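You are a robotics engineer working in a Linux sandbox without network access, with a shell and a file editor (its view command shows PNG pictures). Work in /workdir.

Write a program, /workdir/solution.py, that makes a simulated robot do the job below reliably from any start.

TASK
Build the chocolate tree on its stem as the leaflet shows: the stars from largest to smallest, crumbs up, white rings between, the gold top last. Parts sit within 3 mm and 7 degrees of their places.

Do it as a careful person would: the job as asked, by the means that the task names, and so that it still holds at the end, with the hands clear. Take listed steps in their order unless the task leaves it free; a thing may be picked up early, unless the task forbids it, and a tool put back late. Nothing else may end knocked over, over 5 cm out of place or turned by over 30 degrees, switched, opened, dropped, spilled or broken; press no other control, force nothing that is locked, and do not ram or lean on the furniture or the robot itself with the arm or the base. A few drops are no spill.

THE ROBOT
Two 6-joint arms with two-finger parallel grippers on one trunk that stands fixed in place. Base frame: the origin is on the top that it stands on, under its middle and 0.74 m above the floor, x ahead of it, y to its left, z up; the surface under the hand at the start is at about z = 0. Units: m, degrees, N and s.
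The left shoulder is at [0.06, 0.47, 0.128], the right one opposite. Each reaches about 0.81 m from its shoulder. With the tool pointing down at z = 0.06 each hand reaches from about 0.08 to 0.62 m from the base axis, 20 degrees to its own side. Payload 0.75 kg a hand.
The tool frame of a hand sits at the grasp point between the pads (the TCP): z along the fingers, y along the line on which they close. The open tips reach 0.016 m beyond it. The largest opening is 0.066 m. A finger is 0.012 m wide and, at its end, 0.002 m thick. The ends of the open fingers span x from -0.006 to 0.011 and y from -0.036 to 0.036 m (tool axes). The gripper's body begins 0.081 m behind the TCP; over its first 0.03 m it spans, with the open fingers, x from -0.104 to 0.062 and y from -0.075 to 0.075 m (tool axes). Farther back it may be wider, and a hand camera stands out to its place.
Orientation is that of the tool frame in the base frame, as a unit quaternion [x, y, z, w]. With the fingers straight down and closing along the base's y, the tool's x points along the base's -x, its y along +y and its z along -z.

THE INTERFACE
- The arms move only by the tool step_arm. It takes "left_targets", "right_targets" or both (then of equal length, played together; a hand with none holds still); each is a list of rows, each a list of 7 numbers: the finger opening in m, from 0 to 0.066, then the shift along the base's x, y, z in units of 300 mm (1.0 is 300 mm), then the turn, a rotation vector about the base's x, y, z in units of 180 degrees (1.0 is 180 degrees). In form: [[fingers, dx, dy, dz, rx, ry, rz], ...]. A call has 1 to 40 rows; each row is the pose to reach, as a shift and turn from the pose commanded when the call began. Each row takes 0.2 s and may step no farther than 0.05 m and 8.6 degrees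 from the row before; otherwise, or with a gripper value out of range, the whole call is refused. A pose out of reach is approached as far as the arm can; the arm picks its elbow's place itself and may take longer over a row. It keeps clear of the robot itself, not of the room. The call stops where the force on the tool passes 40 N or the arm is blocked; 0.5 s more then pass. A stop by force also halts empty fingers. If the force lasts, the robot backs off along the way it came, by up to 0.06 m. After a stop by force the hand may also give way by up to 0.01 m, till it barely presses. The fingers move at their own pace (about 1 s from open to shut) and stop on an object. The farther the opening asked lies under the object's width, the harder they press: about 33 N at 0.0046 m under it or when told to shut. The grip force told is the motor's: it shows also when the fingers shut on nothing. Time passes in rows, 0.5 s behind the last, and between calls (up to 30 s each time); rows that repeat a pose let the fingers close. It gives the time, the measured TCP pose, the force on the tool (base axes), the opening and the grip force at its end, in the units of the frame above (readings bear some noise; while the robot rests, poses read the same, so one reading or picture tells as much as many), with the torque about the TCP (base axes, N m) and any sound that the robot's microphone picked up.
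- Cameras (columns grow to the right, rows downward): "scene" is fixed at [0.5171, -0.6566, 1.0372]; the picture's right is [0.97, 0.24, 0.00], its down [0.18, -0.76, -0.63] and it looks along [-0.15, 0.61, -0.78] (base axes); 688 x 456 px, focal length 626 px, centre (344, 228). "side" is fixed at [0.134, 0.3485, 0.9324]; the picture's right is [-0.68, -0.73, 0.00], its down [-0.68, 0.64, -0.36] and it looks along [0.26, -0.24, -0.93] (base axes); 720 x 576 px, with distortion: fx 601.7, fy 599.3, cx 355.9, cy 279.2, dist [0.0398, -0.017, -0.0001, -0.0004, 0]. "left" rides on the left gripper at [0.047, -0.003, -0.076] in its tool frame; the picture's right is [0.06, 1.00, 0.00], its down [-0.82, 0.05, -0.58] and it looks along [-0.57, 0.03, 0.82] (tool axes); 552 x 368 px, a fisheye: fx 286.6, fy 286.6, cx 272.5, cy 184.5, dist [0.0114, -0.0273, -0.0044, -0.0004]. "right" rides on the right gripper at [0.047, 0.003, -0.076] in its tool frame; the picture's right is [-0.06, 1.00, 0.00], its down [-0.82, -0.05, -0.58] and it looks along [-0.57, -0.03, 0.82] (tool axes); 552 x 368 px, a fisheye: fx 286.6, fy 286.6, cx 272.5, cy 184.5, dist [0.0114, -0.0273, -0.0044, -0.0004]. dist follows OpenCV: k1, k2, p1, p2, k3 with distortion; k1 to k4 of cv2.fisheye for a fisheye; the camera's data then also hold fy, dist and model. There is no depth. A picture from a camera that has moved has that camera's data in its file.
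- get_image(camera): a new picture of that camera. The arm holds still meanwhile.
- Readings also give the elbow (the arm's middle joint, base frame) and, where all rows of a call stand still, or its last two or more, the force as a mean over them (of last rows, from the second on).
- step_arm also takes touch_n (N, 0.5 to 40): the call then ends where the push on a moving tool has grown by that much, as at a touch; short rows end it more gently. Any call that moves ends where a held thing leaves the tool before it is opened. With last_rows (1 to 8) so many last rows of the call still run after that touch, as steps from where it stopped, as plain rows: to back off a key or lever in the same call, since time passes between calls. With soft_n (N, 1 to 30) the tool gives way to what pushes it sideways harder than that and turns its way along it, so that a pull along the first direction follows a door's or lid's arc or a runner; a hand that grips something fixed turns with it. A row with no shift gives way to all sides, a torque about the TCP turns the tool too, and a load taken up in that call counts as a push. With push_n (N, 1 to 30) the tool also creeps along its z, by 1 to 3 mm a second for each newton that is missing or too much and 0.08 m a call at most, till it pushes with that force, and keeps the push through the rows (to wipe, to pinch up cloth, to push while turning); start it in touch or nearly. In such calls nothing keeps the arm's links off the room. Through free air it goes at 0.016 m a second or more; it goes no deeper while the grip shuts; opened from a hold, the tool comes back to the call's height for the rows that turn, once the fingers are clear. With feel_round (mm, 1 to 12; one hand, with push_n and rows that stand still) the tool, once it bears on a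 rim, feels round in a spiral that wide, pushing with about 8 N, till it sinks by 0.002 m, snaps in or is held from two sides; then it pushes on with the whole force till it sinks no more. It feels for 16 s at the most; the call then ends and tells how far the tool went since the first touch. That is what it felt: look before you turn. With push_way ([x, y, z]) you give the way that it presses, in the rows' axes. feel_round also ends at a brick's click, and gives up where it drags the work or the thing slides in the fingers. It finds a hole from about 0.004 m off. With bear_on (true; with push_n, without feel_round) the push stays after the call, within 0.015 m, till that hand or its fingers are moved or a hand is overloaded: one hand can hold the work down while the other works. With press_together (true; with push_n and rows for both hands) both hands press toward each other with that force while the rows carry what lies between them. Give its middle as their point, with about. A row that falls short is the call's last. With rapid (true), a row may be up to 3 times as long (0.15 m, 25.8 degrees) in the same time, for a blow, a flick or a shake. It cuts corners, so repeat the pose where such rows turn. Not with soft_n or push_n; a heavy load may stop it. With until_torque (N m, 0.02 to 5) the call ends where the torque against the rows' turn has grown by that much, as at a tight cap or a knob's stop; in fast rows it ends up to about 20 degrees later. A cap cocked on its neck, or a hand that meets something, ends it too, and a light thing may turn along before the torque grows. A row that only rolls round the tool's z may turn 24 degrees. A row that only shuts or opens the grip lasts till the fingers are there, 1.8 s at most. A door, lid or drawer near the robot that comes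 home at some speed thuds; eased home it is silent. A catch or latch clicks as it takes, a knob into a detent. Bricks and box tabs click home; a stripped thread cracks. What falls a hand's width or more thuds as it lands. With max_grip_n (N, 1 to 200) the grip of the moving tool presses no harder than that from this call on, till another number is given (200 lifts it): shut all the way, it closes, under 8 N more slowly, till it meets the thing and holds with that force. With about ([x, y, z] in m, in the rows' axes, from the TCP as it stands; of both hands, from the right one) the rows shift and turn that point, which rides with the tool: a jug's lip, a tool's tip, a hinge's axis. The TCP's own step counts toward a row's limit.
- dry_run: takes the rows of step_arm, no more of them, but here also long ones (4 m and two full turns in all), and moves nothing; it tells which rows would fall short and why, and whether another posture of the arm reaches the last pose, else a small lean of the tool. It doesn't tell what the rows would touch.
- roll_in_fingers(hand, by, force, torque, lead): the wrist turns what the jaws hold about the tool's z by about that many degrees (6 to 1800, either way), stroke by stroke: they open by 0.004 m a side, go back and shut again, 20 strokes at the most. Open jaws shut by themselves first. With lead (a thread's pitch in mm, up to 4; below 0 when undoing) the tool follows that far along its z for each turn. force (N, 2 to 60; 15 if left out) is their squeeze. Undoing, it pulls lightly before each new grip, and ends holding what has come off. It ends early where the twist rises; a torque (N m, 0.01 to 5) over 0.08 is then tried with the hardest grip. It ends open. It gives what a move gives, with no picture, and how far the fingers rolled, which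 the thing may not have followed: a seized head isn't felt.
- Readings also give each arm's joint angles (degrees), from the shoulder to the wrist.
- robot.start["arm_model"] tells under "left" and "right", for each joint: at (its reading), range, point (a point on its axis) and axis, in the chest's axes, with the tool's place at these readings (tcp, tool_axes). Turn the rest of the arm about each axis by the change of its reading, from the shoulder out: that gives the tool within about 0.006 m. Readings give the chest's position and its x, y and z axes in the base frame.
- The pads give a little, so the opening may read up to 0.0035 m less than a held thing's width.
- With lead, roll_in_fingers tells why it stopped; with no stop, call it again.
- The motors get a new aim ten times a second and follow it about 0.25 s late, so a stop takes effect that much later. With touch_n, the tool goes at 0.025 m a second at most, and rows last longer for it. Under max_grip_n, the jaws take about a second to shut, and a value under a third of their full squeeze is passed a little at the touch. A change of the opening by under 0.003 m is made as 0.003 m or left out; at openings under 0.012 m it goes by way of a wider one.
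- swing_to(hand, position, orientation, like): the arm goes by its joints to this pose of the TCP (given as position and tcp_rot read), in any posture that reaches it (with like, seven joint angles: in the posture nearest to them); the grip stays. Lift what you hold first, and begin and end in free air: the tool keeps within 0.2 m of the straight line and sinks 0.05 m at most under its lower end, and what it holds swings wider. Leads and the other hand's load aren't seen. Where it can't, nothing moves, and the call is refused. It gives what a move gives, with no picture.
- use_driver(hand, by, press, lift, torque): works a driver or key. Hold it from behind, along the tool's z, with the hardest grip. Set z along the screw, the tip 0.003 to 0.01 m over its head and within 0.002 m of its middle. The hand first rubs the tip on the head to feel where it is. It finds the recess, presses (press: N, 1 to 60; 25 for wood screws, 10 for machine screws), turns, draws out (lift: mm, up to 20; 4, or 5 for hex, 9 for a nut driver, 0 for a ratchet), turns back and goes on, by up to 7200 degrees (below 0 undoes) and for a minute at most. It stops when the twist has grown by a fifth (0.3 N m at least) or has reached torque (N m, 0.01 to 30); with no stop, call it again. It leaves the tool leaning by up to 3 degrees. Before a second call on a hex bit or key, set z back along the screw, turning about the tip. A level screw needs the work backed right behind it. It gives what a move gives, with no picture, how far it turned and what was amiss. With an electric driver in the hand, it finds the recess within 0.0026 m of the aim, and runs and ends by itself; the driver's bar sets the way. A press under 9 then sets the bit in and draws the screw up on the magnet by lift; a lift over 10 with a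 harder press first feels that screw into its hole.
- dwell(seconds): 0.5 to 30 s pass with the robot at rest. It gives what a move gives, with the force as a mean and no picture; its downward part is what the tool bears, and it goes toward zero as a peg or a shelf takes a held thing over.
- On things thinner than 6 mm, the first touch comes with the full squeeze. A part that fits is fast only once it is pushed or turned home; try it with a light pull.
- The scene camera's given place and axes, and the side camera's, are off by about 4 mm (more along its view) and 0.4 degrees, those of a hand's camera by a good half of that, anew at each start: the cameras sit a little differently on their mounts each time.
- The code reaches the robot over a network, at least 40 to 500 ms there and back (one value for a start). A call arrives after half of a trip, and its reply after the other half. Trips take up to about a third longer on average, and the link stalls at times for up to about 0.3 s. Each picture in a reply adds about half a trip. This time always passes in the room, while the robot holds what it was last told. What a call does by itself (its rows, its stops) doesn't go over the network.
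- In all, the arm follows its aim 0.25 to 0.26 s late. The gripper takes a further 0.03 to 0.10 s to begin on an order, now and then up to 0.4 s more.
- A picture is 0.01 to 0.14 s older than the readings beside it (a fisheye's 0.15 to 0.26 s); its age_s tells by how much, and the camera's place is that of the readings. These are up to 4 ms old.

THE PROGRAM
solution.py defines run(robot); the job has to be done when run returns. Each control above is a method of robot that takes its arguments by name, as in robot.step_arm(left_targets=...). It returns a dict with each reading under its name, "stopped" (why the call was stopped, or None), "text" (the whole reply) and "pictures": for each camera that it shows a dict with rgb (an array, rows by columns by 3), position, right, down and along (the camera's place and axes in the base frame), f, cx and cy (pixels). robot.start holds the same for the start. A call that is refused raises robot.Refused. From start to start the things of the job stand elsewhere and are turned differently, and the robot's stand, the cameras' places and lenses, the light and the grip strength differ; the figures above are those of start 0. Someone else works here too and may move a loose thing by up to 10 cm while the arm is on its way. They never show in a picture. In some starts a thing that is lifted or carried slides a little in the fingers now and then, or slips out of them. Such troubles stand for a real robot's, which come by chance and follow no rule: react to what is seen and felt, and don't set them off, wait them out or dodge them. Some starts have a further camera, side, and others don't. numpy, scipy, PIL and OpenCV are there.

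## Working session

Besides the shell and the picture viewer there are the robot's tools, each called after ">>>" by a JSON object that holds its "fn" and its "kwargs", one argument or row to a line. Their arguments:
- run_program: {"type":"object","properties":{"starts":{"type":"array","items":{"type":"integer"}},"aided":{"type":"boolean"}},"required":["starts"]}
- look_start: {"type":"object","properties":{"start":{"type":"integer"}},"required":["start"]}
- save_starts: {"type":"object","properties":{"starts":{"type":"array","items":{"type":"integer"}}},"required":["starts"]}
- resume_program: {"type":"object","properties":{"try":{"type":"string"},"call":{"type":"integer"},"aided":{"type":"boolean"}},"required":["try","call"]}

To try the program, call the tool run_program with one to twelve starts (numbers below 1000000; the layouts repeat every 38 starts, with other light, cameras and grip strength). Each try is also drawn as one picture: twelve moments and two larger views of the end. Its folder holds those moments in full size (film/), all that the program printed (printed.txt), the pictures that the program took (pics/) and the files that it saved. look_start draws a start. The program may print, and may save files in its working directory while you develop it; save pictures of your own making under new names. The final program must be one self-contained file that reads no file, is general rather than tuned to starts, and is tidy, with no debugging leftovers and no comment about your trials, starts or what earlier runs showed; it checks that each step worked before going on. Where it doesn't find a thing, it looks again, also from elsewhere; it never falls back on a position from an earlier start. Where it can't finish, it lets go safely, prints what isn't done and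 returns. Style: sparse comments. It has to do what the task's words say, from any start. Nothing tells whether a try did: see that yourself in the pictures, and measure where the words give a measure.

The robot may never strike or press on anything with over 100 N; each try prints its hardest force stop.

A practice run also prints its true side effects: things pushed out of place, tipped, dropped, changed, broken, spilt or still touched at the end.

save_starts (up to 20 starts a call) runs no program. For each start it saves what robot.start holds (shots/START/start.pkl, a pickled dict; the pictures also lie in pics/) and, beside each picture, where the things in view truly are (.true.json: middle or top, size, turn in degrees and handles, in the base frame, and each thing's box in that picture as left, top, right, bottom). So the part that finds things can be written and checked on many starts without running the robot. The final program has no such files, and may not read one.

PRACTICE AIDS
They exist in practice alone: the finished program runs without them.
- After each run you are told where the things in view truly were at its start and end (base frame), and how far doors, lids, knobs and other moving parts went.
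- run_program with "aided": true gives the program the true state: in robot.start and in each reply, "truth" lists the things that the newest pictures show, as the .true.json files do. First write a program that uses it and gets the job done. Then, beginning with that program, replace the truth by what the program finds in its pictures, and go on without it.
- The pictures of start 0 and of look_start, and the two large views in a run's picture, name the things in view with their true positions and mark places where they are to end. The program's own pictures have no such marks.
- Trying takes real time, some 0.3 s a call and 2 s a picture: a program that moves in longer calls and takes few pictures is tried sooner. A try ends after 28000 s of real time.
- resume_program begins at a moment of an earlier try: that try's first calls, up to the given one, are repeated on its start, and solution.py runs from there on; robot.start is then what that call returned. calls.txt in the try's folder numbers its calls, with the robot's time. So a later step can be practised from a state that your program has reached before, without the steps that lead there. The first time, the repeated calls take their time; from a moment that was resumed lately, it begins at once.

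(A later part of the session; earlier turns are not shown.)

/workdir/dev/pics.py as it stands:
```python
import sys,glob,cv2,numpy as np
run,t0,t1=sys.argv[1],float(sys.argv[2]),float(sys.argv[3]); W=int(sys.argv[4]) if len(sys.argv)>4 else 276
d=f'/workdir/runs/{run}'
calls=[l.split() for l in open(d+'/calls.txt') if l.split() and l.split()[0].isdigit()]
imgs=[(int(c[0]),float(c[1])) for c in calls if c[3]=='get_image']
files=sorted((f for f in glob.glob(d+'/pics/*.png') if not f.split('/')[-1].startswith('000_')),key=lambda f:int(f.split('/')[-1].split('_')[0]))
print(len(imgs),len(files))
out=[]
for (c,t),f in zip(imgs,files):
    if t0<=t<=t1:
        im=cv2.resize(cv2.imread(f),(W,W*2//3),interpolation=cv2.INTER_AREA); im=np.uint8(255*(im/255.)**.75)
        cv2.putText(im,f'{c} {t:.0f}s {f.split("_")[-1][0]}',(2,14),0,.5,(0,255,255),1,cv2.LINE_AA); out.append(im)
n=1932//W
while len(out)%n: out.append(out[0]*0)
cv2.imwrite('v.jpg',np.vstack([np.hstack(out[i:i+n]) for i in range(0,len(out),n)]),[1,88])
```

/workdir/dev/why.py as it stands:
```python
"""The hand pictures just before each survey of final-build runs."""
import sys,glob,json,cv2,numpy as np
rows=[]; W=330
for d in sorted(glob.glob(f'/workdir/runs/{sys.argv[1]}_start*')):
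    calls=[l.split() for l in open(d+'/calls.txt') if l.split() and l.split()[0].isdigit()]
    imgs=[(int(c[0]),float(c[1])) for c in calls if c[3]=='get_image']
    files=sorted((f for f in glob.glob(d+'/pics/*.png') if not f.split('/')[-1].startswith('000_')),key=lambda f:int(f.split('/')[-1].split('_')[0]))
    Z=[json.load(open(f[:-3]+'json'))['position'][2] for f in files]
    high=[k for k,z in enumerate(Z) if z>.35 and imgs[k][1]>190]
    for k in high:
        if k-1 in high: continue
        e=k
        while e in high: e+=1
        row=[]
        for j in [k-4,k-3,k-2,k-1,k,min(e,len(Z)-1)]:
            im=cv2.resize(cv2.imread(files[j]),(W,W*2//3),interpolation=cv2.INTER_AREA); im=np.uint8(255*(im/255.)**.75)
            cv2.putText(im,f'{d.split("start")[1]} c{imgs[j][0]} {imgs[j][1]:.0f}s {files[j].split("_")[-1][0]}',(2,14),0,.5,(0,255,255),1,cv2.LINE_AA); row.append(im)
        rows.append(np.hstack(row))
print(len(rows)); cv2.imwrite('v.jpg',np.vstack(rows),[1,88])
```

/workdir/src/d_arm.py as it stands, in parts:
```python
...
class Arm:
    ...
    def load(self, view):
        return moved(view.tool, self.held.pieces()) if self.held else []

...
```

>>> {"fn": "run_program", "kwargs": {
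  "starts": [206,226,227],
  "aided": false
}}

```text
start 206: the program ran to its end; ended at 1187 s after 597 calls; force stops 0; side effects: none; picture: runs/030_start206/film.png
truly, at the start (base frame, m): chocolate tree stem middle [0.285, 0.04, 0.073], turned -92.0 degrees; largest chocolate star middle [0.222, 0.188, 0.006], turned -86.0 degrees; white chocolate ring middle [0.42, 0.075, 0.006], turned -119.0 degrees; large chocolate star middle [0.204, -0.118, 0.006], turned -100.0 degrees; white chocolate ring middle [0.316, -0.082, 0.006], turned 122.0 degrees; medium chocolate star middle [0.202, 0.322, 0.006], turned -32.0 degrees; white chocolate ring middle [0.377, 0.2, 0.006], turned 100.0 degrees; small chocolate star middle [0.177, -0.281, 0.006], turned -68.0 degrees; white chocolate ring middle [0.319, -0.196, 0.006], turned -121.0 degrees; smallest chocolate star middle [0.349, 0.311, 0.006], turned 130.0 degrees; gold tree top middle [0.277, -0.253, 0.026], turned 111.0 degrees; tree leaflet middle [0.581, 0.003, 0.133], turned -96.0 degrees
truly, at the end (base frame, m): chocolate tree stem middle [0.285, 0.04, 0.073], turned -92.0 degrees; largest chocolate star middle [0.284, 0.04, 0.036], turned -94.0 degrees; white chocolate ring middle [0.284, 0.04, 0.07], turned -135.0 degrees; large chocolate star middle [0.284, 0.04, 0.059], turned -121.0 degrees; white chocolate ring middle [0.284, 0.04, 0.093], turned 143.0 degrees; medium chocolate star middle [0.284, 0.04, 0.081], turned -151.0 degrees; white chocolate ring middle [0.284, 0.04, 0.047], turned 103.0 degrees; small chocolate star middle [0.285, 0.04, 0.104], turned -62.0 degrees; white chocolate ring middle [0.284, 0.04, 0.116], turned -132.0 degrees; smallest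 chocolate star middle [0.284, 0.04, 0.127], turned 88.0 degrees; gold tree top middle [0.284, 0.04, 0.158], turned 88.0 degrees; pie dish middle [0.56, -0.48, 0.023], turned -90.0 degrees

start 226: the program ran to its end; ended at 884 s after 463 calls; force stops 0; side effects: none; picture: runs/030_start226/film.png
truly, at the start (base frame, m): chocolate tree stem middle [0.286, 0.038, 0.073], turned -107.0 degrees; largest chocolate star middle [0.119, 0.095, 0.006], turned -74.0 degrees; white chocolate ring middle [0.409, 0.142, 0.006], turned -77.0 degrees; large chocolate star middle [0.225, -0.12, 0.006], turned -77.0 degrees; white chocolate ring middle [0.354, -0.101, 0.006], turned 169.0 degrees; medium chocolate star middle [0.157, 0.297, 0.006], turned -77.0 degrees; white chocolate ring middle [0.327, 0.263, 0.006], turned 73.0 degrees; small chocolate star middle [0.115, -0.239, 0.006], turned 96.0 degrees; white chocolate ring middle [0.401, -0.154, 0.006], turned -115.0 degrees; smallest chocolate star middle [0.257, 0.275, 0.006], turned -43.0 degrees; gold tree top middle [0.373, -0.223, 0.026], turned -51.0 degrees; tree leaflet middle [0.568, 0.005, 0.133], turned -97.0 degrees
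truly, at the end (base frame, m): chocolate tree stem middle [0.286, 0.038, 0.073], turned -107.0 degrees; largest chocolate star middle [0.286, 0.038, 0.036], turned -47.0 degrees; white chocolate ring middle [0.286, 0.039, 0.07], turned -83.0 degrees; large chocolate star middle [0.286, 0.039, 0.059], turned -77.0 degrees; white chocolate ring middle [0.285, 0.038, 0.093], turned -157.0 degrees; medium chocolate star middle [0.286, 0.039, 0.081], turned -107.0 degrees; white chocolate ring middle [0.286, 0.039, 0.047], turned 101.0 degrees; small chocolate star middle [0.286, 0.039, 0.104], turned 43.0 degrees; white chocolate ring middle [0.286, 0.038, 0.116], turned -82.0 degrees; smallest chocolate star middle [0.285, 0.038, 0.127], turned -48.0 degrees; gold tree top middle [0.286, 0.038, 0.158], turned -107.0 degrees; pie dish middle [0.56, -0.48, 0.023], turned -90.0 degrees

start 227: the program ran to its end; ended at 1000 s after 497 calls; force stops 0; side effects: none; picture: runs/030_start227/film.png
truly, at the start (base frame, m): chocolate tree stem middle [0.257, 0.033, 0.073], turned -84.0 degrees; largest chocolate star middle [0.311, 0.196, 0.006], turned -90.0 degrees; white chocolate ring middle [0.397, 0.125, 0.006], turned -156.0 degrees; large chocolate star middle [0.288, -0.115, 0.006], turned 105.0 degrees; white chocolate ring middle [0.418, -0.024, 0.006], turned -87.0 degrees; medium chocolate star middle [0.169, 0.242, 0.006], turned -109.0 degrees; white chocolate ring middle [0.307, 0.306, 0.006], turned -105.0 degrees; small chocolate star middle [0.263, -0.286, 0.006], turned 128.0 degrees; white chocolate ring middle [0.425, -0.112, 0.006], turned -63.0 degrees; smallest chocolate star middle [0.458, 0.333, 0.006], turned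 -33.0 degrees; gold tree top middle [0.411, -0.222, 0.026], turned -124.0 degrees; tree leaflet middle [0.584, -0.052, 0.133], turned -95.0 degrees
truly, at the end (base frame, m): chocolate tree stem middle [0.257, 0.033, 0.073], turned -84.0 degrees; largest chocolate star middle [0.257, 0.033, 0.036], turned -142.0 degrees; white chocolate ring middle [0.257, 0.034, 0.047], turned -169.0 degrees; large chocolate star middle [0.257, 0.034, 0.059], turned 126.0 degrees; white chocolate ring middle [0.257, 0.034, 0.116], turned -88.0 degrees; medium chocolate star middle [0.257, 0.034, 0.081], turned -144.0 degrees; white chocolate ring middle [0.257, 0.034, 0.07], turned -129.0 degrees; small chocolate star middle [0.257, 0.033, 0.104], turned 125.0 degrees; white chocolate ring middle [0.257, 0.034, 0.093], turned -29.0 degrees; smallest chocolate star middle [0.257, 0.033, 0.127], turned -84.0 degrees; gold tree top middle [0.257, 0.034, 0.158], turned -84.0 degrees
```

```bash
cd /workdir/dev; python3 fin.py 030; cp v.jpg v0.jpg; python3 why.py 030; cat ../runs/030_start*/printed.txt; python3 - <<'EOF'
import cv2,numpy as np
a,b=cv2.imread('v0.jpg'),cv2.imread('v.jpg')
b=cv2.resize(b,(a.shape[1],b.shape[0]*a.shape[1]//b.shape[1]))
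cv2.imwrite('v.jpg',np.vstack([a,b]),[1,88])
EOF
```

```text
030_start206 pics 150 150 stack views 11 surveys at [(87, 220.8), (254, 530.0)]
030_start226 pics 122 122 stack views 11 surveys at []
030_start227 pics 133 133 stack views 11 surveys at [(391, 781.0)]
3
```

View /workdir/dev/v.jpg

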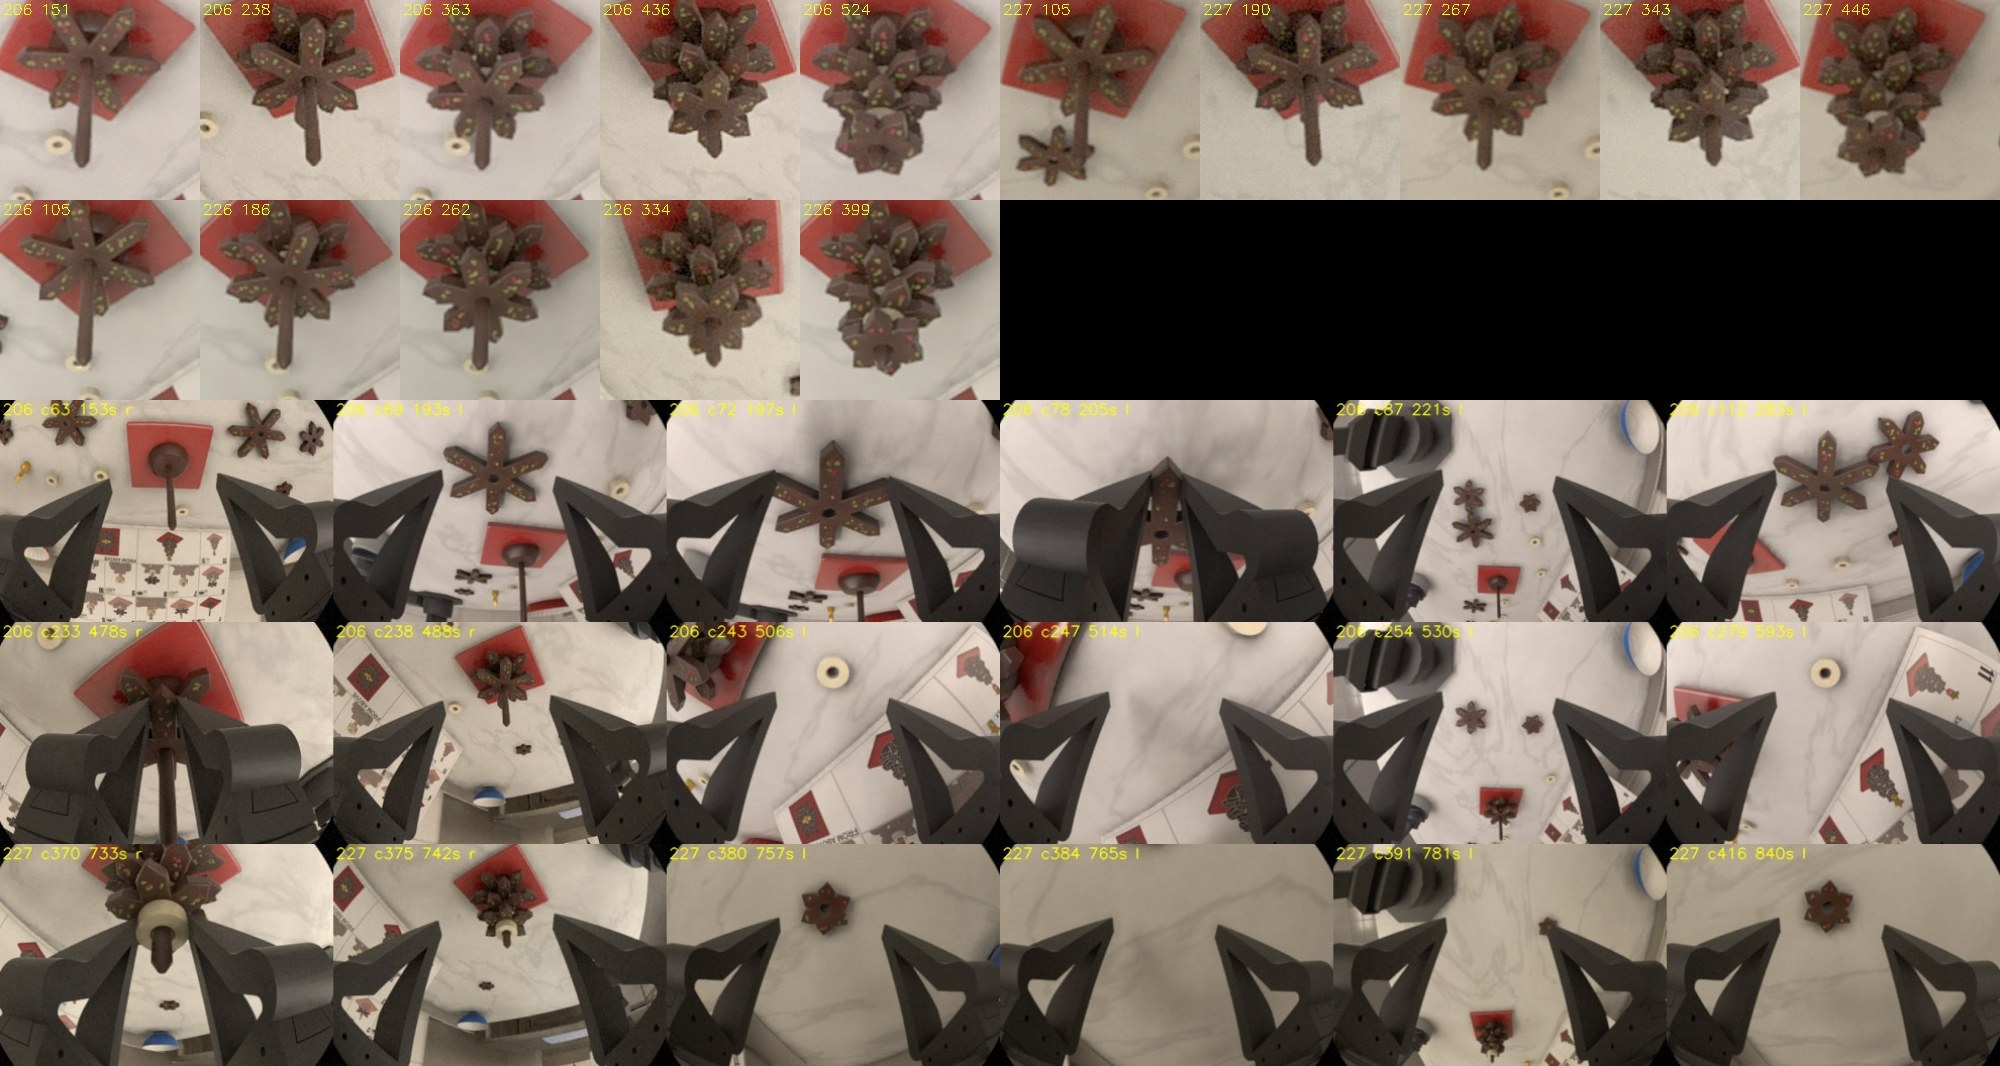

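>>> {"fn": "run_program", "kwargs": {
  "starts": [214,215,216,217,218,219,220,221,222,223,224,225],
  "aided": false
}}

```text
start 214: the program ran to its end; ended at 1268 s after 533 calls; force stops 0; side effects: none; picture: runs/031_start214/film.png
truly, at the start (base frame, m): chocolate tree stem middle [0.334, 0.131, 0.073], turned -69.0 degrees; largest chocolate star middle [0.247, 0.299, 0.006], turned -93.0 degrees; white chocolate ring middle [0.338, 0.274, 0.006], turned -76.0 degrees; large chocolate star middle [0.268, -0.025, 0.006], turned -176.0 degrees; white chocolate ring middle [0.356, -0.005, 0.006], turned -71.0 degrees; medium chocolate star middle [0.233, 0.456, 0.006], turned -61.0 degrees; white chocolate ring middle [0.392, 0.289, 0.006], turned 125.0 degrees; small chocolate star middle [0.264, -0.159, 0.006], turned -50.0 degrees; white chocolate ring middle [0.381, -0.052, 0.006], turned -91.0 degrees; smallest chocolate star middle [0.485, 0.415, 0.006], turned -107.0 degrees; gold tree top middle [0.397, -0.163, 0.026], turned 11.0 degrees; tree leaflet middle [0.593, 0.085, 0.133], turned -102.0 degrees
truly, at the end (base frame, m): chocolate tree stem middle [0.333, 0.132, 0.073], turned -69.0 degrees; largest chocolate star middle [0.333, 0.132, 0.036], turned -129.0 degrees; white chocolate ring middle [0.333, 0.132, 0.07], turned -86.0 degrees; large chocolate star middle [0.333, 0.132, 0.059], turned -159.0 degrees; white chocolate ring middle [0.333, 0.132, 0.093], turned -80.0 degrees; medium chocolate star middle [0.333, 0.132, 0.081], turned -9.0 degrees; white chocolate ring middle [0.333, 0.132, 0.047], turned 81.0 degrees; small chocolate star middle [0.333, 0.132, 0.104], turned 21.0 degrees;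 white chocolate ring middle [0.333, 0.132, 0.116], turned -99.0 degrees; smallest chocolate star middle [0.333, 0.132, 0.127], turned 171.0 degrees; gold tree top middle [0.333, 0.132, 0.158], turned 112.0 degrees

start 215: the program ran to its end; ended at 1071 s after 535 calls; force stops 0; side effects: none; picture: runs/031_start215/film.png
truly, at the start (base frame, m): chocolate tree stem middle [0.172, -0.001, 0.073], turned -80.0 degrees; largest chocolate star middle [0.18, 0.15, 0.006], turned -90.0 degrees; white chocolate ring middle [0.271, 0.138, 0.006], turned 55.0 degrees; large chocolate star middle [0.198, -0.168, 0.006], turned -75.0 degrees; white chocolate ring middle [0.316, -0.027, 0.006], turned -70.0 degrees; medium chocolate star middle [0.144, 0.311, 0.006], turned -94.0 degrees; white chocolate ring middle [0.286, 0.082, 0.006], turned -102.0 degrees; small chocolate star middle [0.083, -0.228, 0.006], turned -50.0 degrees; white chocolate ring middle [0.31, -0.099, 0.006], turned -65.0 degrees; smallest chocolate star middle [0.369, 0.26, 0.006], turned -22.0 degrees; gold tree top middle [0.207, -0.329, 0.026], turned -148.0 degrees; tree leaflet middle [0.503, -0.095, 0.133], turned -107.0 degrees
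truly, at the end (base frame, m): chocolate tree stem middle [0.171, 0.001, 0.073], turned -80.0 degrees; largest chocolate star middle [0.171, 0.001, 0.036], turned -138.0 degrees; white chocolate ring middle [0.171, 0.001, 0.047], turned 50.0 degrees; large chocolate star middle [0.171, 0.0, 0.059], turned -51.0 degrees; white chocolate ring middle [0.171, 0.001, 0.093], turned -50.0 degrees; medium chocolate star middle [0.171, 0.001, 0.081], turned -20.0 degrees; white chocolate ring middle [0.171, 0.001, 0.07], turned -107.0 degrees; small chocolate star middle [0.171, 0.001, 0.104], turned 10.0 degrees; white chocolate ring middle [0.171, 0.001, 0.116], turned -25.0 degrees; smallest chocolate star middle [0.17, 0.001, 0.127], turned -20.0 degrees; gold tree top middle [0.171, 0.001, 0.158], turned -80.0 degrees; cereal bowl middle [0.56, 0.51, 0.034], turned -90.0 degrees; tree leaflet middle [0.503, -0.095, 0.133], turned -107.0 degrees; pie dish middle [0.51, -0.53, 0.023], turned -90.0 degrees

start 216: the program ran to its end; ended at 1233 s after 513 calls; force stops 0; side effects: none; picture: runs/031_start216/film.png
truly, at the start (base frame, m): chocolate tree stem middle [0.276, -0.078, 0.073], turned -87.0 degrees; largest chocolate star middle [0.194, 0.088, 0.006], turned -100.0 degrees; white chocolate ring middle [0.397, 0.045, 0.006], turned -125.0 degrees; large chocolate star middle [0.288, -0.219, 0.006], turned -79.0 degrees; white chocolate ring middle [0.421, -0.111, 0.006], turned -109.0 degrees; medium chocolate star middle [0.239, 0.269, 0.006], turned -81.0 degrees; white chocolate ring middle [0.309, 0.114, 0.006], turned 145.0 degrees; small chocolate star middle [0.16, -0.208, 0.006], turned 24.0 degrees; white chocolate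 ring middle [0.419, -0.178, 0.006], turned -103.0 degrees; smallest chocolate star middle [0.354, 0.192, 0.006], turned -67.0 degrees; gold tree top middle [0.335, -0.31, 0.026], turned -12.0 degrees; tree leaflet middle [0.596, -0.066, 0.133], turned -102.0 degrees
truly, at the end (base frame, m): chocolate tree stem middle [0.275, -0.078, 0.073], turned -87.0 degrees; largest chocolate star middle [0.275, -0.078, 0.036], turned -147.0 degrees; white chocolate ring middle [0.275, -0.079, 0.116], turned -154.0 degrees; large chocolate star middle [0.275, -0.079, 0.059], turned -57.0 degrees; white chocolate ring middle [0.276, -0.078, 0.047], turned -142.0 degrees; medium chocolate star middle [0.276, -0.079, 0.081], turned -147.0 degrees; white chocolate ring middle [0.275, -0.079, 0.093], turned 137.0 degrees; small chocolate star middle [0.275, -0.079, 0.104], turned 2.0 degrees; white chocolate ring middle [0.275, -0.079, 0.07], turned -172.0 degrees; smallest chocolate star middle [0.275, -0.078, 0.127], turned -28.0 degrees; gold tree top middle [0.275, -0.079, 0.158], turned 92.0 degrees

start 217: the program ran to its end; ended at 1235 s after 577 calls; force stops 0; side effects: none; picture: runs/031_start217/film.png
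truly, at the start (base frame, m): chocolate tree stem middle [0.327, 0.084, 0.073], turned 77.0 degrees; largest chocolate star middle [0.253, 0.247, 0.006], turned -78.0 degrees; white chocolate ring middle [0.355, 0.228, 0.006], turned -84.0 degrees; large chocolate star middle [0.156, -0.032, 0.006], turned -78.0 degrees; white chocolate ring middle [0.329, -0.074, 0.006], turned -105.0 degrees; medium chocolate star middle [0.26, 0.435, 0.006], turned -35.0 degrees; white chocolate ring middle [0.503, 0.248, 0.006], turned -67.0 degrees; small chocolate star middle [0.266, -0.213, 0.006], turned -26.0 degrees; white chocolate ring middle [0.393, -0.091, 0.006], turned -126.0 degrees; smallest chocolate star middle [0.48, 0.379, 0.006], turned -134.0 degrees; gold tree top middle [0.254, -0.093, 0.026], turned -106.0 degrees; tree leaflet middle [0.595, -0.046, 0.133], turned -72.0 degrees
truly, at the end (base frame, m): chocolate tree stem middle [0.327, 0.085, 0.073], turned 77.0 degrees; largest chocolate star middle [0.326, 0.085, 0.036], turned -43.0 degrees; white chocolate ring middle [0.327, 0.085, 0.047], turned -108.0 degrees; large chocolate star middle [0.326, 0.085, 0.059], turned -13.0 degrees; white chocolate ring middle [0.326, 0.085, 0.116], turned 65.0 degrees; medium chocolate star middle [0.326, 0.085, 0.081], turned -43.0 degrees; white chocolate ring middle [0.326, 0.085, 0.07], turned -150.0 degrees; small chocolate star middle [0.326, 0.085, 0.104], turned -73.0 degrees; white chocolate ring middle [0.326, 0.085, 0.093], turned -89.0 degrees; smallest chocolate star middle [0.326, 0.085, 0.127], turned -163.0 degrees; gold tree top middle [0.326, 0.085, 0.158], turned -103.0 degrees

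start 218: the program ran to its end; ended at 1101 s after 566 calls; force stops 0; side effects: none; picture: runs/031_start218/film.png
truly, at the start (base frame, m): chocolate tree stem middle [0.332, 0.092, 0.073], turned -87.0 degrees; largest chocolate star middle [0.165, 0.183, 0.006], turned -93.0 degrees; white chocolate ring middle [0.268, 0.219, 0.006], turned -56.0 degrees; large chocolate star middle [0.143, -0.011, 0.006], turned -113.0 degrees; white chocolate ring middle [0.4, -0.031, 0.006], turned 148.0 degrees; medium chocolate star middle [0.152, 0.341, 0.006], turned -27.0 degrees; white chocolate ring middle [0.399, 0.282, 0.006], turned -42.0 degrees; small chocolate star middle [0.305, -0.153, 0.006], turned 95.0 degrees; white chocolate ring middle [0.347, -0.021, 0.006], turned -106.0 degrees; smallest chocolate star middle [0.392, 0.433, 0.006], turned -27.0 degrees; gold tree top middle [0.411, -0.207, 0.026], turned -62.0 degrees; tree leaflet middle [0.602, 0.084, 0.133], turned -73.0 degrees
truly, at the end (base frame, m): chocolate tree stem middle [0.332, 0.092, 0.073], turned -87.0 degrees; largest chocolate star middle [0.332, 0.091, 0.036], turned -27.0 degrees; white chocolate ring middle [0.332, 0.092, 0.047], turned -62.0 degrees; large chocolate star middle [0.332, 0.092, 0.059], turned -57.0 degrees; white chocolate ring middle [0.332, 0.092, 0.116], turned -179.0 degrees; medium chocolate star middle [0.332, 0.092, 0.081], turned -87.0 degrees; small chocolate star middle [0.332, 0.092, 0.104], turned -176.0 degrees; white chocolate ring middle [0.332, 0.091, 0.093], turned -112.0 degrees; smallest chocolate star middle [0.332, 0.092, 0.127], turned -27.0 degrees; gold tree top middle [0.332, 0.092, 0.158], turned -86.0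 degrees

start 219: the program ran to its end; ended at 1286 s after 537 calls; force stops 0; side effects: none; picture: runs/031_start219/film.png
truly, at the start (base frame, m): chocolate tree stem middle [0.28, 0.12, 0.073], turned -93.0 degrees; largest chocolate star middle [0.219, 0.295, 0.006], turned -113.0 degrees; white chocolate ring middle [0.431, 0.229, 0.006], turned -121.0 degrees; large chocolate star middle [0.143, 0.031, 0.006], turned -92.0 degrees; white chocolate ring middle [0.426, 0.076, 0.006], turned -54.0 degrees; medium chocolate star middle [0.225, 0.489, 0.006], turned -68.0 degrees; white chocolate ring middle [0.34, 0.316, 0.006], turned -74.0 degrees; small chocolate star middle [0.099, -0.16, 0.006], turned -34.0 degrees; white chocolate ring middle [0.361, -0.066, 0.006], turned -111.0 degrees; smallest chocolate star middle [0.425, 0.449, 0.006], turned -171.0 degrees; gold tree top middle [0.24, -0.129, 0.026], turned -87.0 degrees; tree leaflet middle [0.606, 0.259, 0.133], turned -88.0 degrees; pie dish middle [0.56, -0.38, 0.023], turned -90.0 degrees
truly, at the end (base frame, m): chocolate tree stem middle [0.28, 0.12, 0.073], turned -93.0 degrees; largest chocolate star middle [0.28, 0.12, 0.036], turned -154.0 degrees; white chocolate ring middle [0.28, 0.12, 0.07], turned -114.0 degrees; large chocolate star middle [0.28, 0.12, 0.059], turned -63.0 degrees; white chocolate ring middle [0.28, 0.12, 0.093], turned -68.0 degrees; medium chocolate star middle [0.28, 0.12, 0.081], turned 147.0 degrees; white chocolate ring middle [0.28, 0.12, 0.047], turned -102.0 degrees; small chocolate star middle [0.28, 0.12, 0.104], turned -63.0 degrees; white chocolate ring middle [0.28, 0.12, 0.116], turned -125.0 degrees; smallest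 chocolate star middle [0.28, 0.119, 0.127], turned 87.0 degrees; gold tree top middle [0.28, 0.12, 0.158], turned -93.0 degrees; pie dish middle [0.56, -0.38, 0.023], turned -90.0 degrees; tree leaflet middle [0.606, 0.259, 0.133], turned -88.0 degrees

start 220: the program ran to its end; ended at 4295 s after 1480 calls; force stops 0; side effects: none; picture: runs/031_start220/film.png
truly, at the start (base frame, m): chocolate tree stem middle [0.226, 0.04, 0.073], turned -87.0 degrees; largest chocolate star middle [0.155, 0.201, 0.006], turned 15.0 degrees; white chocolate ring middle [0.309, 0.152, 0.006], turned -150.0 degrees; large chocolate star middle [0.173, -0.109, 0.006], turned 178.0 degrees; white chocolate ring middle [0.352, 0.031, 0.006], turned 127.0 degrees; medium chocolate star middle [0.19, 0.34, 0.006], turned 163.0 degrees; white chocolate ring middle [0.311, 0.226, 0.006], turned -98.0 degrees; small chocolate star middle [0.13, -0.221, 0.006], turned 113.0 degrees; white chocolate ring middle [0.228, -0.206, 0.006], turned -120.0 degrees; smallest chocolate star middle [0.299, 0.314, 0.006], turned 85.0 degrees; gold tree top middle [0.248, -0.307, 0.026], turned 139.0 degrees; tree leaflet middle [0.489, 0.045, 0.133], turned -88.0 degrees; pie dish middle [0.51, -0.48, 0.023], turned -90.0 degrees
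truly, at the end (base frame, m): chocolate tree stem middle [0.226, 0.04, 0.073], turned -87.0 degrees; largest chocolate star middle [0.226, 0.04, 0.036], turned -27.0 degrees; white chocolate ring middle [0.226, 0.04, 0.07], turned -136.0 degrees; large chocolate star middle [0.225, 0.04, 0.059], turned -177.0 degrees; white chocolate ring middle [0.226, 0.04, 0.082], turned -136.0 degrees; medium chocolate star middle [0.107, 0.361, 0.006], turned 166.0 degrees; white chocolate ring middle [0.225, 0.04, 0.047], turned -108.0 degrees; small chocolate star middle [0.13, -0.221, 0.006], turned 113.0 degrees; white chocolate ring middle [0.225, 0.04, 0.094], turned -106.0 degrees; smallest chocolate star middle [0.299, 0.314, 0.006], turned 85.0 degrees; gold tree top middle [0.248, -0.307, 0.026], turned 139.0 degrees; pie dish middle [0.51, -0.48, 0.023], turned -90.0 degrees; cereal bowl middle [0.56, 0.56, 0.034], turned -90.0 degrees
Not on the stem: white ring, small star, white ring, smallest star, gold top (the white ring is out of reach).
Not straight: the medium star is turned by 18 degrees.

start 221: the program ran to its end; ended at 1378 s after 666 calls; force stops 0; side effects: none; picture: runs/031_start221/film.png
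truly, at the start (base frame, m): chocolate tree stem middle [0.293, 0.041, 0.073], turned -82.0 degrees; largest chocolate star middle [0.136, 0.135, 0.006], turned -84.0 degrees; white chocolate ring middle [0.32, 0.159, 0.006], turned 145.0 degrees; large chocolate star middle [0.224, -0.111, 0.006], turned -97.0 degrees; white chocolate ring middle [0.364, -0.089, 0.006], turned -124.0 degrees; medium chocolate star middle [0.11, 0.32, 0.006], turned -89.0 degrees; white chocolate ring middle [0.285, 0.267, 0.006], turned -91.0 degrees; small chocolate star middle [0.143, -0.26, 0.006], turned -18.0 degrees; white chocolate ring middle [0.309, -0.1, 0.006], turned 68.0 degrees; smallest chocolate star middle [0.304, 0.335, 0.006], turned -9.0 degrees; gold tree top middle [0.231, -0.264, 0.026], turned -103.0 degrees; tree leaflet middle [0.531, -0.035, 0.133], turned -85.0 degrees
truly, at the end (base frame, m): chocolate tree stem middle [0.293, 0.041, 0.073], turned -82.0 degrees; largest chocolate star middle [0.293, 0.042, 0.036], turned -82.0 degrees; white chocolate ring middle [0.293, 0.042, 0.047], turned 140.0 degrees; large chocolate star middle [0.293, 0.042, 0.059], turned -52.0 degrees; white chocolate ring middle [0.293, 0.042, 0.116], turned -106.0 degrees; medium chocolate star middle [0.293, 0.042, 0.081], turned 158.0 degrees; white chocolate ring middle [0.293, 0.042, 0.07], turned -74.0 degrees; small chocolate star middle [0.293, 0.042, 0.104], turned 68.0 degrees; white chocolate ring middle [0.293, 0.042, 0.093], turned 87.0 degrees; smallest chocolate star middle [0.293, 0.042, 0.127], turned -82.0 degrees; gold tree top middle [0.293, 0.041, 0.158], turned -82.0 degrees; pie dish middle [0.56, -0.48, 0.023], turned -90.0 degrees

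start 222: the program ran to its end; ended at 888 s after 450 calls; force stops 0; side effects: none; picture: runs/031_start222/film.png
truly, at the start (base frame, m): chocolate tree stem middle [0.234, 0.02, 0.073], turned -90.0 degrees; largest chocolate star middle [0.206, 0.176, 0.006], turned -103.0 degrees; white chocolate ring middle [0.362, 0.126, 0.006], turned -84.0 degrees; large chocolate star middle [0.214, -0.133, 0.006], turned -46.0 degrees; white chocolate ring middle [0.372, -0.097, 0.006], turned -61.0 degrees; medium chocolate star middle [0.153, 0.322, 0.006], turned -46.0 degrees; white chocolate ring middle [0.36, 0.205, 0.006], turned -92.0 degrees; small chocolate star middle [0.241, -0.279, 0.006], turned 164.0 degrees; white chocolate ring middle [0.312, -0.141, 0.006], turned -94.0 degrees; smallest chocolate star middle [0.306, 0.325, 0.006], turned -50.0 degrees; gold tree top middle [0.353, -0.237, 0.026], turned -56.0 degrees; tree leaflet middle [0.548, 0.001, 0.133], turned -95.0 degrees
truly, at the end (base frame, m): chocolate tree stem middle [0.234, 0.02, 0.073], turned -90.0 degrees; largest chocolate star middle [0.234, 0.02, 0.036], turned -150.0 degrees; white chocolate ring middle [0.234, 0.02, 0.07], turned -94.0 degrees; large chocolate star middle [0.234, 0.02, 0.059], turned -60.0 degrees; white chocolate ring middle [0.234, 0.021, 0.116], turned 177.0 degrees; medium chocolate star middle [0.234, 0.02, 0.081], turned 27.0 degrees; white chocolate ring middle [0.234, 0.021, 0.047], turned -98.0 degrees; small chocolate star middle [0.234, 0.021, 0.104], turned -59.0 degrees; white chocolate ring middle [0.234, 0.02, 0.093], turned 175.0 degrees; smallest chocolate star middle [0.234, 0.02, 0.127], turned -29.0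 degrees; gold tree top middle [0.234, 0.021, 0.158], turned -90.0 degrees; pie dish middle [0.56, -0.48, 0.023], turned -90.0 degrees

start 223: the program ran to its end; ended at 1093 s after 515 calls; force stops 0; side effects: none; picture: runs/031_start223/film.png
truly, at the start (base frame, m): chocolate tree stem middle [0.221, 0.082, 0.073], turned -101.0 degrees; largest chocolate star middle [0.234, 0.247, 0.006], turned -90.0 degrees; white chocolate ring middle [0.375, 0.103, 0.006], turned 171.0 degrees; large chocolate star middle [0.175, -0.078, 0.006], turned -81.0 degrees; white chocolate ring middle [0.373, 0.034, 0.006], turned -64.0 degrees; medium chocolate star middle [0.227, 0.398, 0.006], turned -76.0 degrees; white chocolate ring middle [0.436, 0.236, 0.006], turned -73.0 degrees; small chocolate star middle [0.234, -0.242, 0.006], turned -45.0 degrees; white chocolate ring middle [0.418, -0.097, 0.006], turned -118.0 degrees; smallest chocolate star middle [0.413, 0.33, 0.006], turned 18.0 degrees; gold tree top middle [0.385, -0.178, 0.026], turned -99.0 degrees; tree leaflet middle [0.595, 0.116, 0.133], turned -92.0 degrees
truly, at the end (base frame, m): chocolate tree stem middle [0.221, 0.082, 0.073], turned -101.0 degrees; largest chocolate star middle [0.221, 0.082, 0.036], turned -101.0 degrees; white chocolate ring middle [0.221, 0.082, 0.047], turned 163.0 degrees; large chocolate star middle [0.221, 0.083, 0.059], turned -71.0 degrees; white chocolate ring middle [0.221, 0.082, 0.093], turned -66.0 degrees; medium chocolate star middle [0.221, 0.082, 0.081], turned 19.0 degrees; small chocolate star middle [0.221, 0.082, 0.104], turned -72.0 degrees; white chocolate ring middle [0.22, 0.082, 0.116], turned -78.0 degrees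; smallest chocolate star middle [0.221, 0.082, 0.127], turned 19.0 degrees; gold tree top middle [0.22, 0.082, 0.158], turned -101.0 degrees; pie dish middle [0.56, -0.43, 0.023], turned -90.0 degrees

start 224: the program ran to its end; ended at 913 s after 467 calls; force stops 0; side effects: none; picture: runs/031_start224/film.png
truly, at the start (base frame, m): chocolate tree stem middle [0.259, 0.024, 0.073], turned -91.0 degrees; largest chocolate star middle [0.186, 0.186, 0.006], turned -107.0 degrees; white chocolate ring middle [0.37, 0.165, 0.006], turned -65.0 degrees; large chocolate star middle [0.286, -0.109, 0.006], turned -92.0 degrees; white chocolate ring middle [0.392, -0.018, 0.006], turned 161.0 degrees; medium chocolate star middle [0.215, 0.377, 0.006], turned -41.0 degrees; white chocolate ring middle [0.408, 0.255, 0.006], turned -116.0 degrees; small chocolate star middle [0.286, -0.299, 0.006], turned -24.0 degrees; white chocolate ring middle [0.306, -0.21, 0.006], turned -122.0 degrees; smallest chocolate star middle [0.322, 0.245, 0.006], turned -60.0 degrees; gold tree top middle [0.391, -0.245, 0.026], turned -143.0 degrees; tree leaflet middle [0.585, 0.124, 0.133], turned -103.0 degrees
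truly, at the end (base frame, m): chocolate tree stem middle [0.259, 0.024, 0.073], turned -91.0 degrees; largest chocolate star middle [0.259, 0.023, 0.036], turned -152.0 degrees; white chocolate ring middle [0.259, 0.024, 0.047], turned -35.0 degrees; large chocolate star middle [0.259, 0.024, 0.059], turned -61.0 degrees; white chocolate ring middle [0.259, 0.024, 0.116], turned -156.0 degrees; medium chocolate star middle [0.259, 0.024, 0.081], turned 149.0 degrees; white chocolate ring middle [0.259, 0.024, 0.07], turned -107.0 degrees; small chocolate star middle [0.259, 0.023, 0.104], turned -1.0 degrees; white chocolate ring middle [0.259, 0.024, 0.093], turned -95.0 degrees; smallest chocolate star middle [0.259, 0.024, 0.127], turned -32.0 degrees; gold tree top middle [0.259, 0.024, 0.158], turned -91.0 degrees

start 225: the program ran to its end; ended at 815 s after 440 calls; force stops 0; side effects: none; picture: runs/031_start225/film.png
truly, at the start (base frame, m): chocolate tree stem middle [0.127, -0.023, 0.073], turned -93.0 degrees; largest chocolate star middle [0.109, 0.142, 0.006], turned -154.0 degrees; white chocolate ring middle [0.246, 0.006, 0.006], turned -119.0 degrees; large chocolate star middle [0.123, -0.181, 0.006], turned -83.0 degrees; white chocolate ring middle [0.237, -0.14, 0.006], turned -100.0 degrees; medium chocolate star middle [0.114, 0.302, 0.006], turned -50.0 degrees; white chocolate ring middle [0.245, 0.064, 0.006], turned -114.0 degrees; small chocolate star middle [0.123, -0.333, 0.006], turned -25.0 degrees; white chocolate ring middle [0.288, -0.145, 0.006], turned -161.0 degrees; smallest chocolate star middle [0.22, 0.282, 0.006], turned -42.0 degrees; gold tree top middle [0.305, -0.232, 0.026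], turned -32.0 degrees; tree leaflet middle [0.41, 0.125, 0.133], turned -94.0 degrees; pie dish middle [0.46, -0.53, 0.023], turned -90.0 degrees
truly, at the end (base frame, m): chocolate tree stem middle [0.127, -0.023, 0.073], turned -93.0 degrees; largest chocolate star middle [0.127, -0.024, 0.036], turned -153.0 degrees; white chocolate ring middle [0.127, -0.023, 0.047], turned -138.0 degrees; large chocolate star middle [0.127, -0.023, 0.059], turned -123.0 degrees; white chocolate ring middle [0.127, -0.023, 0.07], turned -15.0 degrees; medium chocolate star middle [0.127, -0.024, 0.081], turned 27.0 degrees; white chocolate ring middle [0.126, -0.023, 0.093], turned -126.0 degrees; small chocolate star middle [0.127, -0.023, 0.104], turned -62.0 degrees; white chocolate ring middle [0.127, -0.024, 0.116], turned -174.0 degrees; smallest chocolate star middle [0.126, -0.023, 0.127], turned -93.0 degrees; gold tree top middle [0.127, -0.023, 0.158], turned 87.0 degrees; cereal bowl middle [0.51, 0.51, 0.034], turned -90.0 degrees; pie dish middle [0.46, -0.53, 0.023], turned -90.0 degrees; tree leaflet middle [0.41, 0.125, 0.133], turned -94.0 degrees
```

```bash
cd /workdir/dev; python3 - <<'EOF'
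d='/workdir/runs/031_start220'
import glob,json
calls=[l.split() for l in open(d+'/calls.txt') if l.split() and l.split()[0].isdigit()]
imgs=[(int(c[0]),float(c[1])) for c in calls if c[3]=='get_image']
files=sorted((f for f in glob.glob(d+'/pics/*.png') if not f.split('/')[-1].startswith('000_')),key=lambda f:int(f.split('/')[-1].split('_')[0]))
print(len(imgs),len(files))
Z=[json.load(open(f[:-3]+'json'))['position'][2] for f in files]
high=[k for k,z in enumerate(Z) if z>.35 and imgs[k][1]>190]
print([imgs[k] for k in high if k-1 not in high])
EOF
python3 pics.py 031_start220 400 800 276
```

```text
393 393
[(243, 585.1), (306, 767.8), (369, 951.2), (432, 1133.9), (495, 1316.5), (558, 1502.6), (630, 1711.2), (668, 1813.3), (705, 1912.2), (769, 2065.2), (871, 2340.0), (934, 2549.1), (1177, 3321.0), (1360, 3907.1), (1423, 4108.8)]
393 393
```

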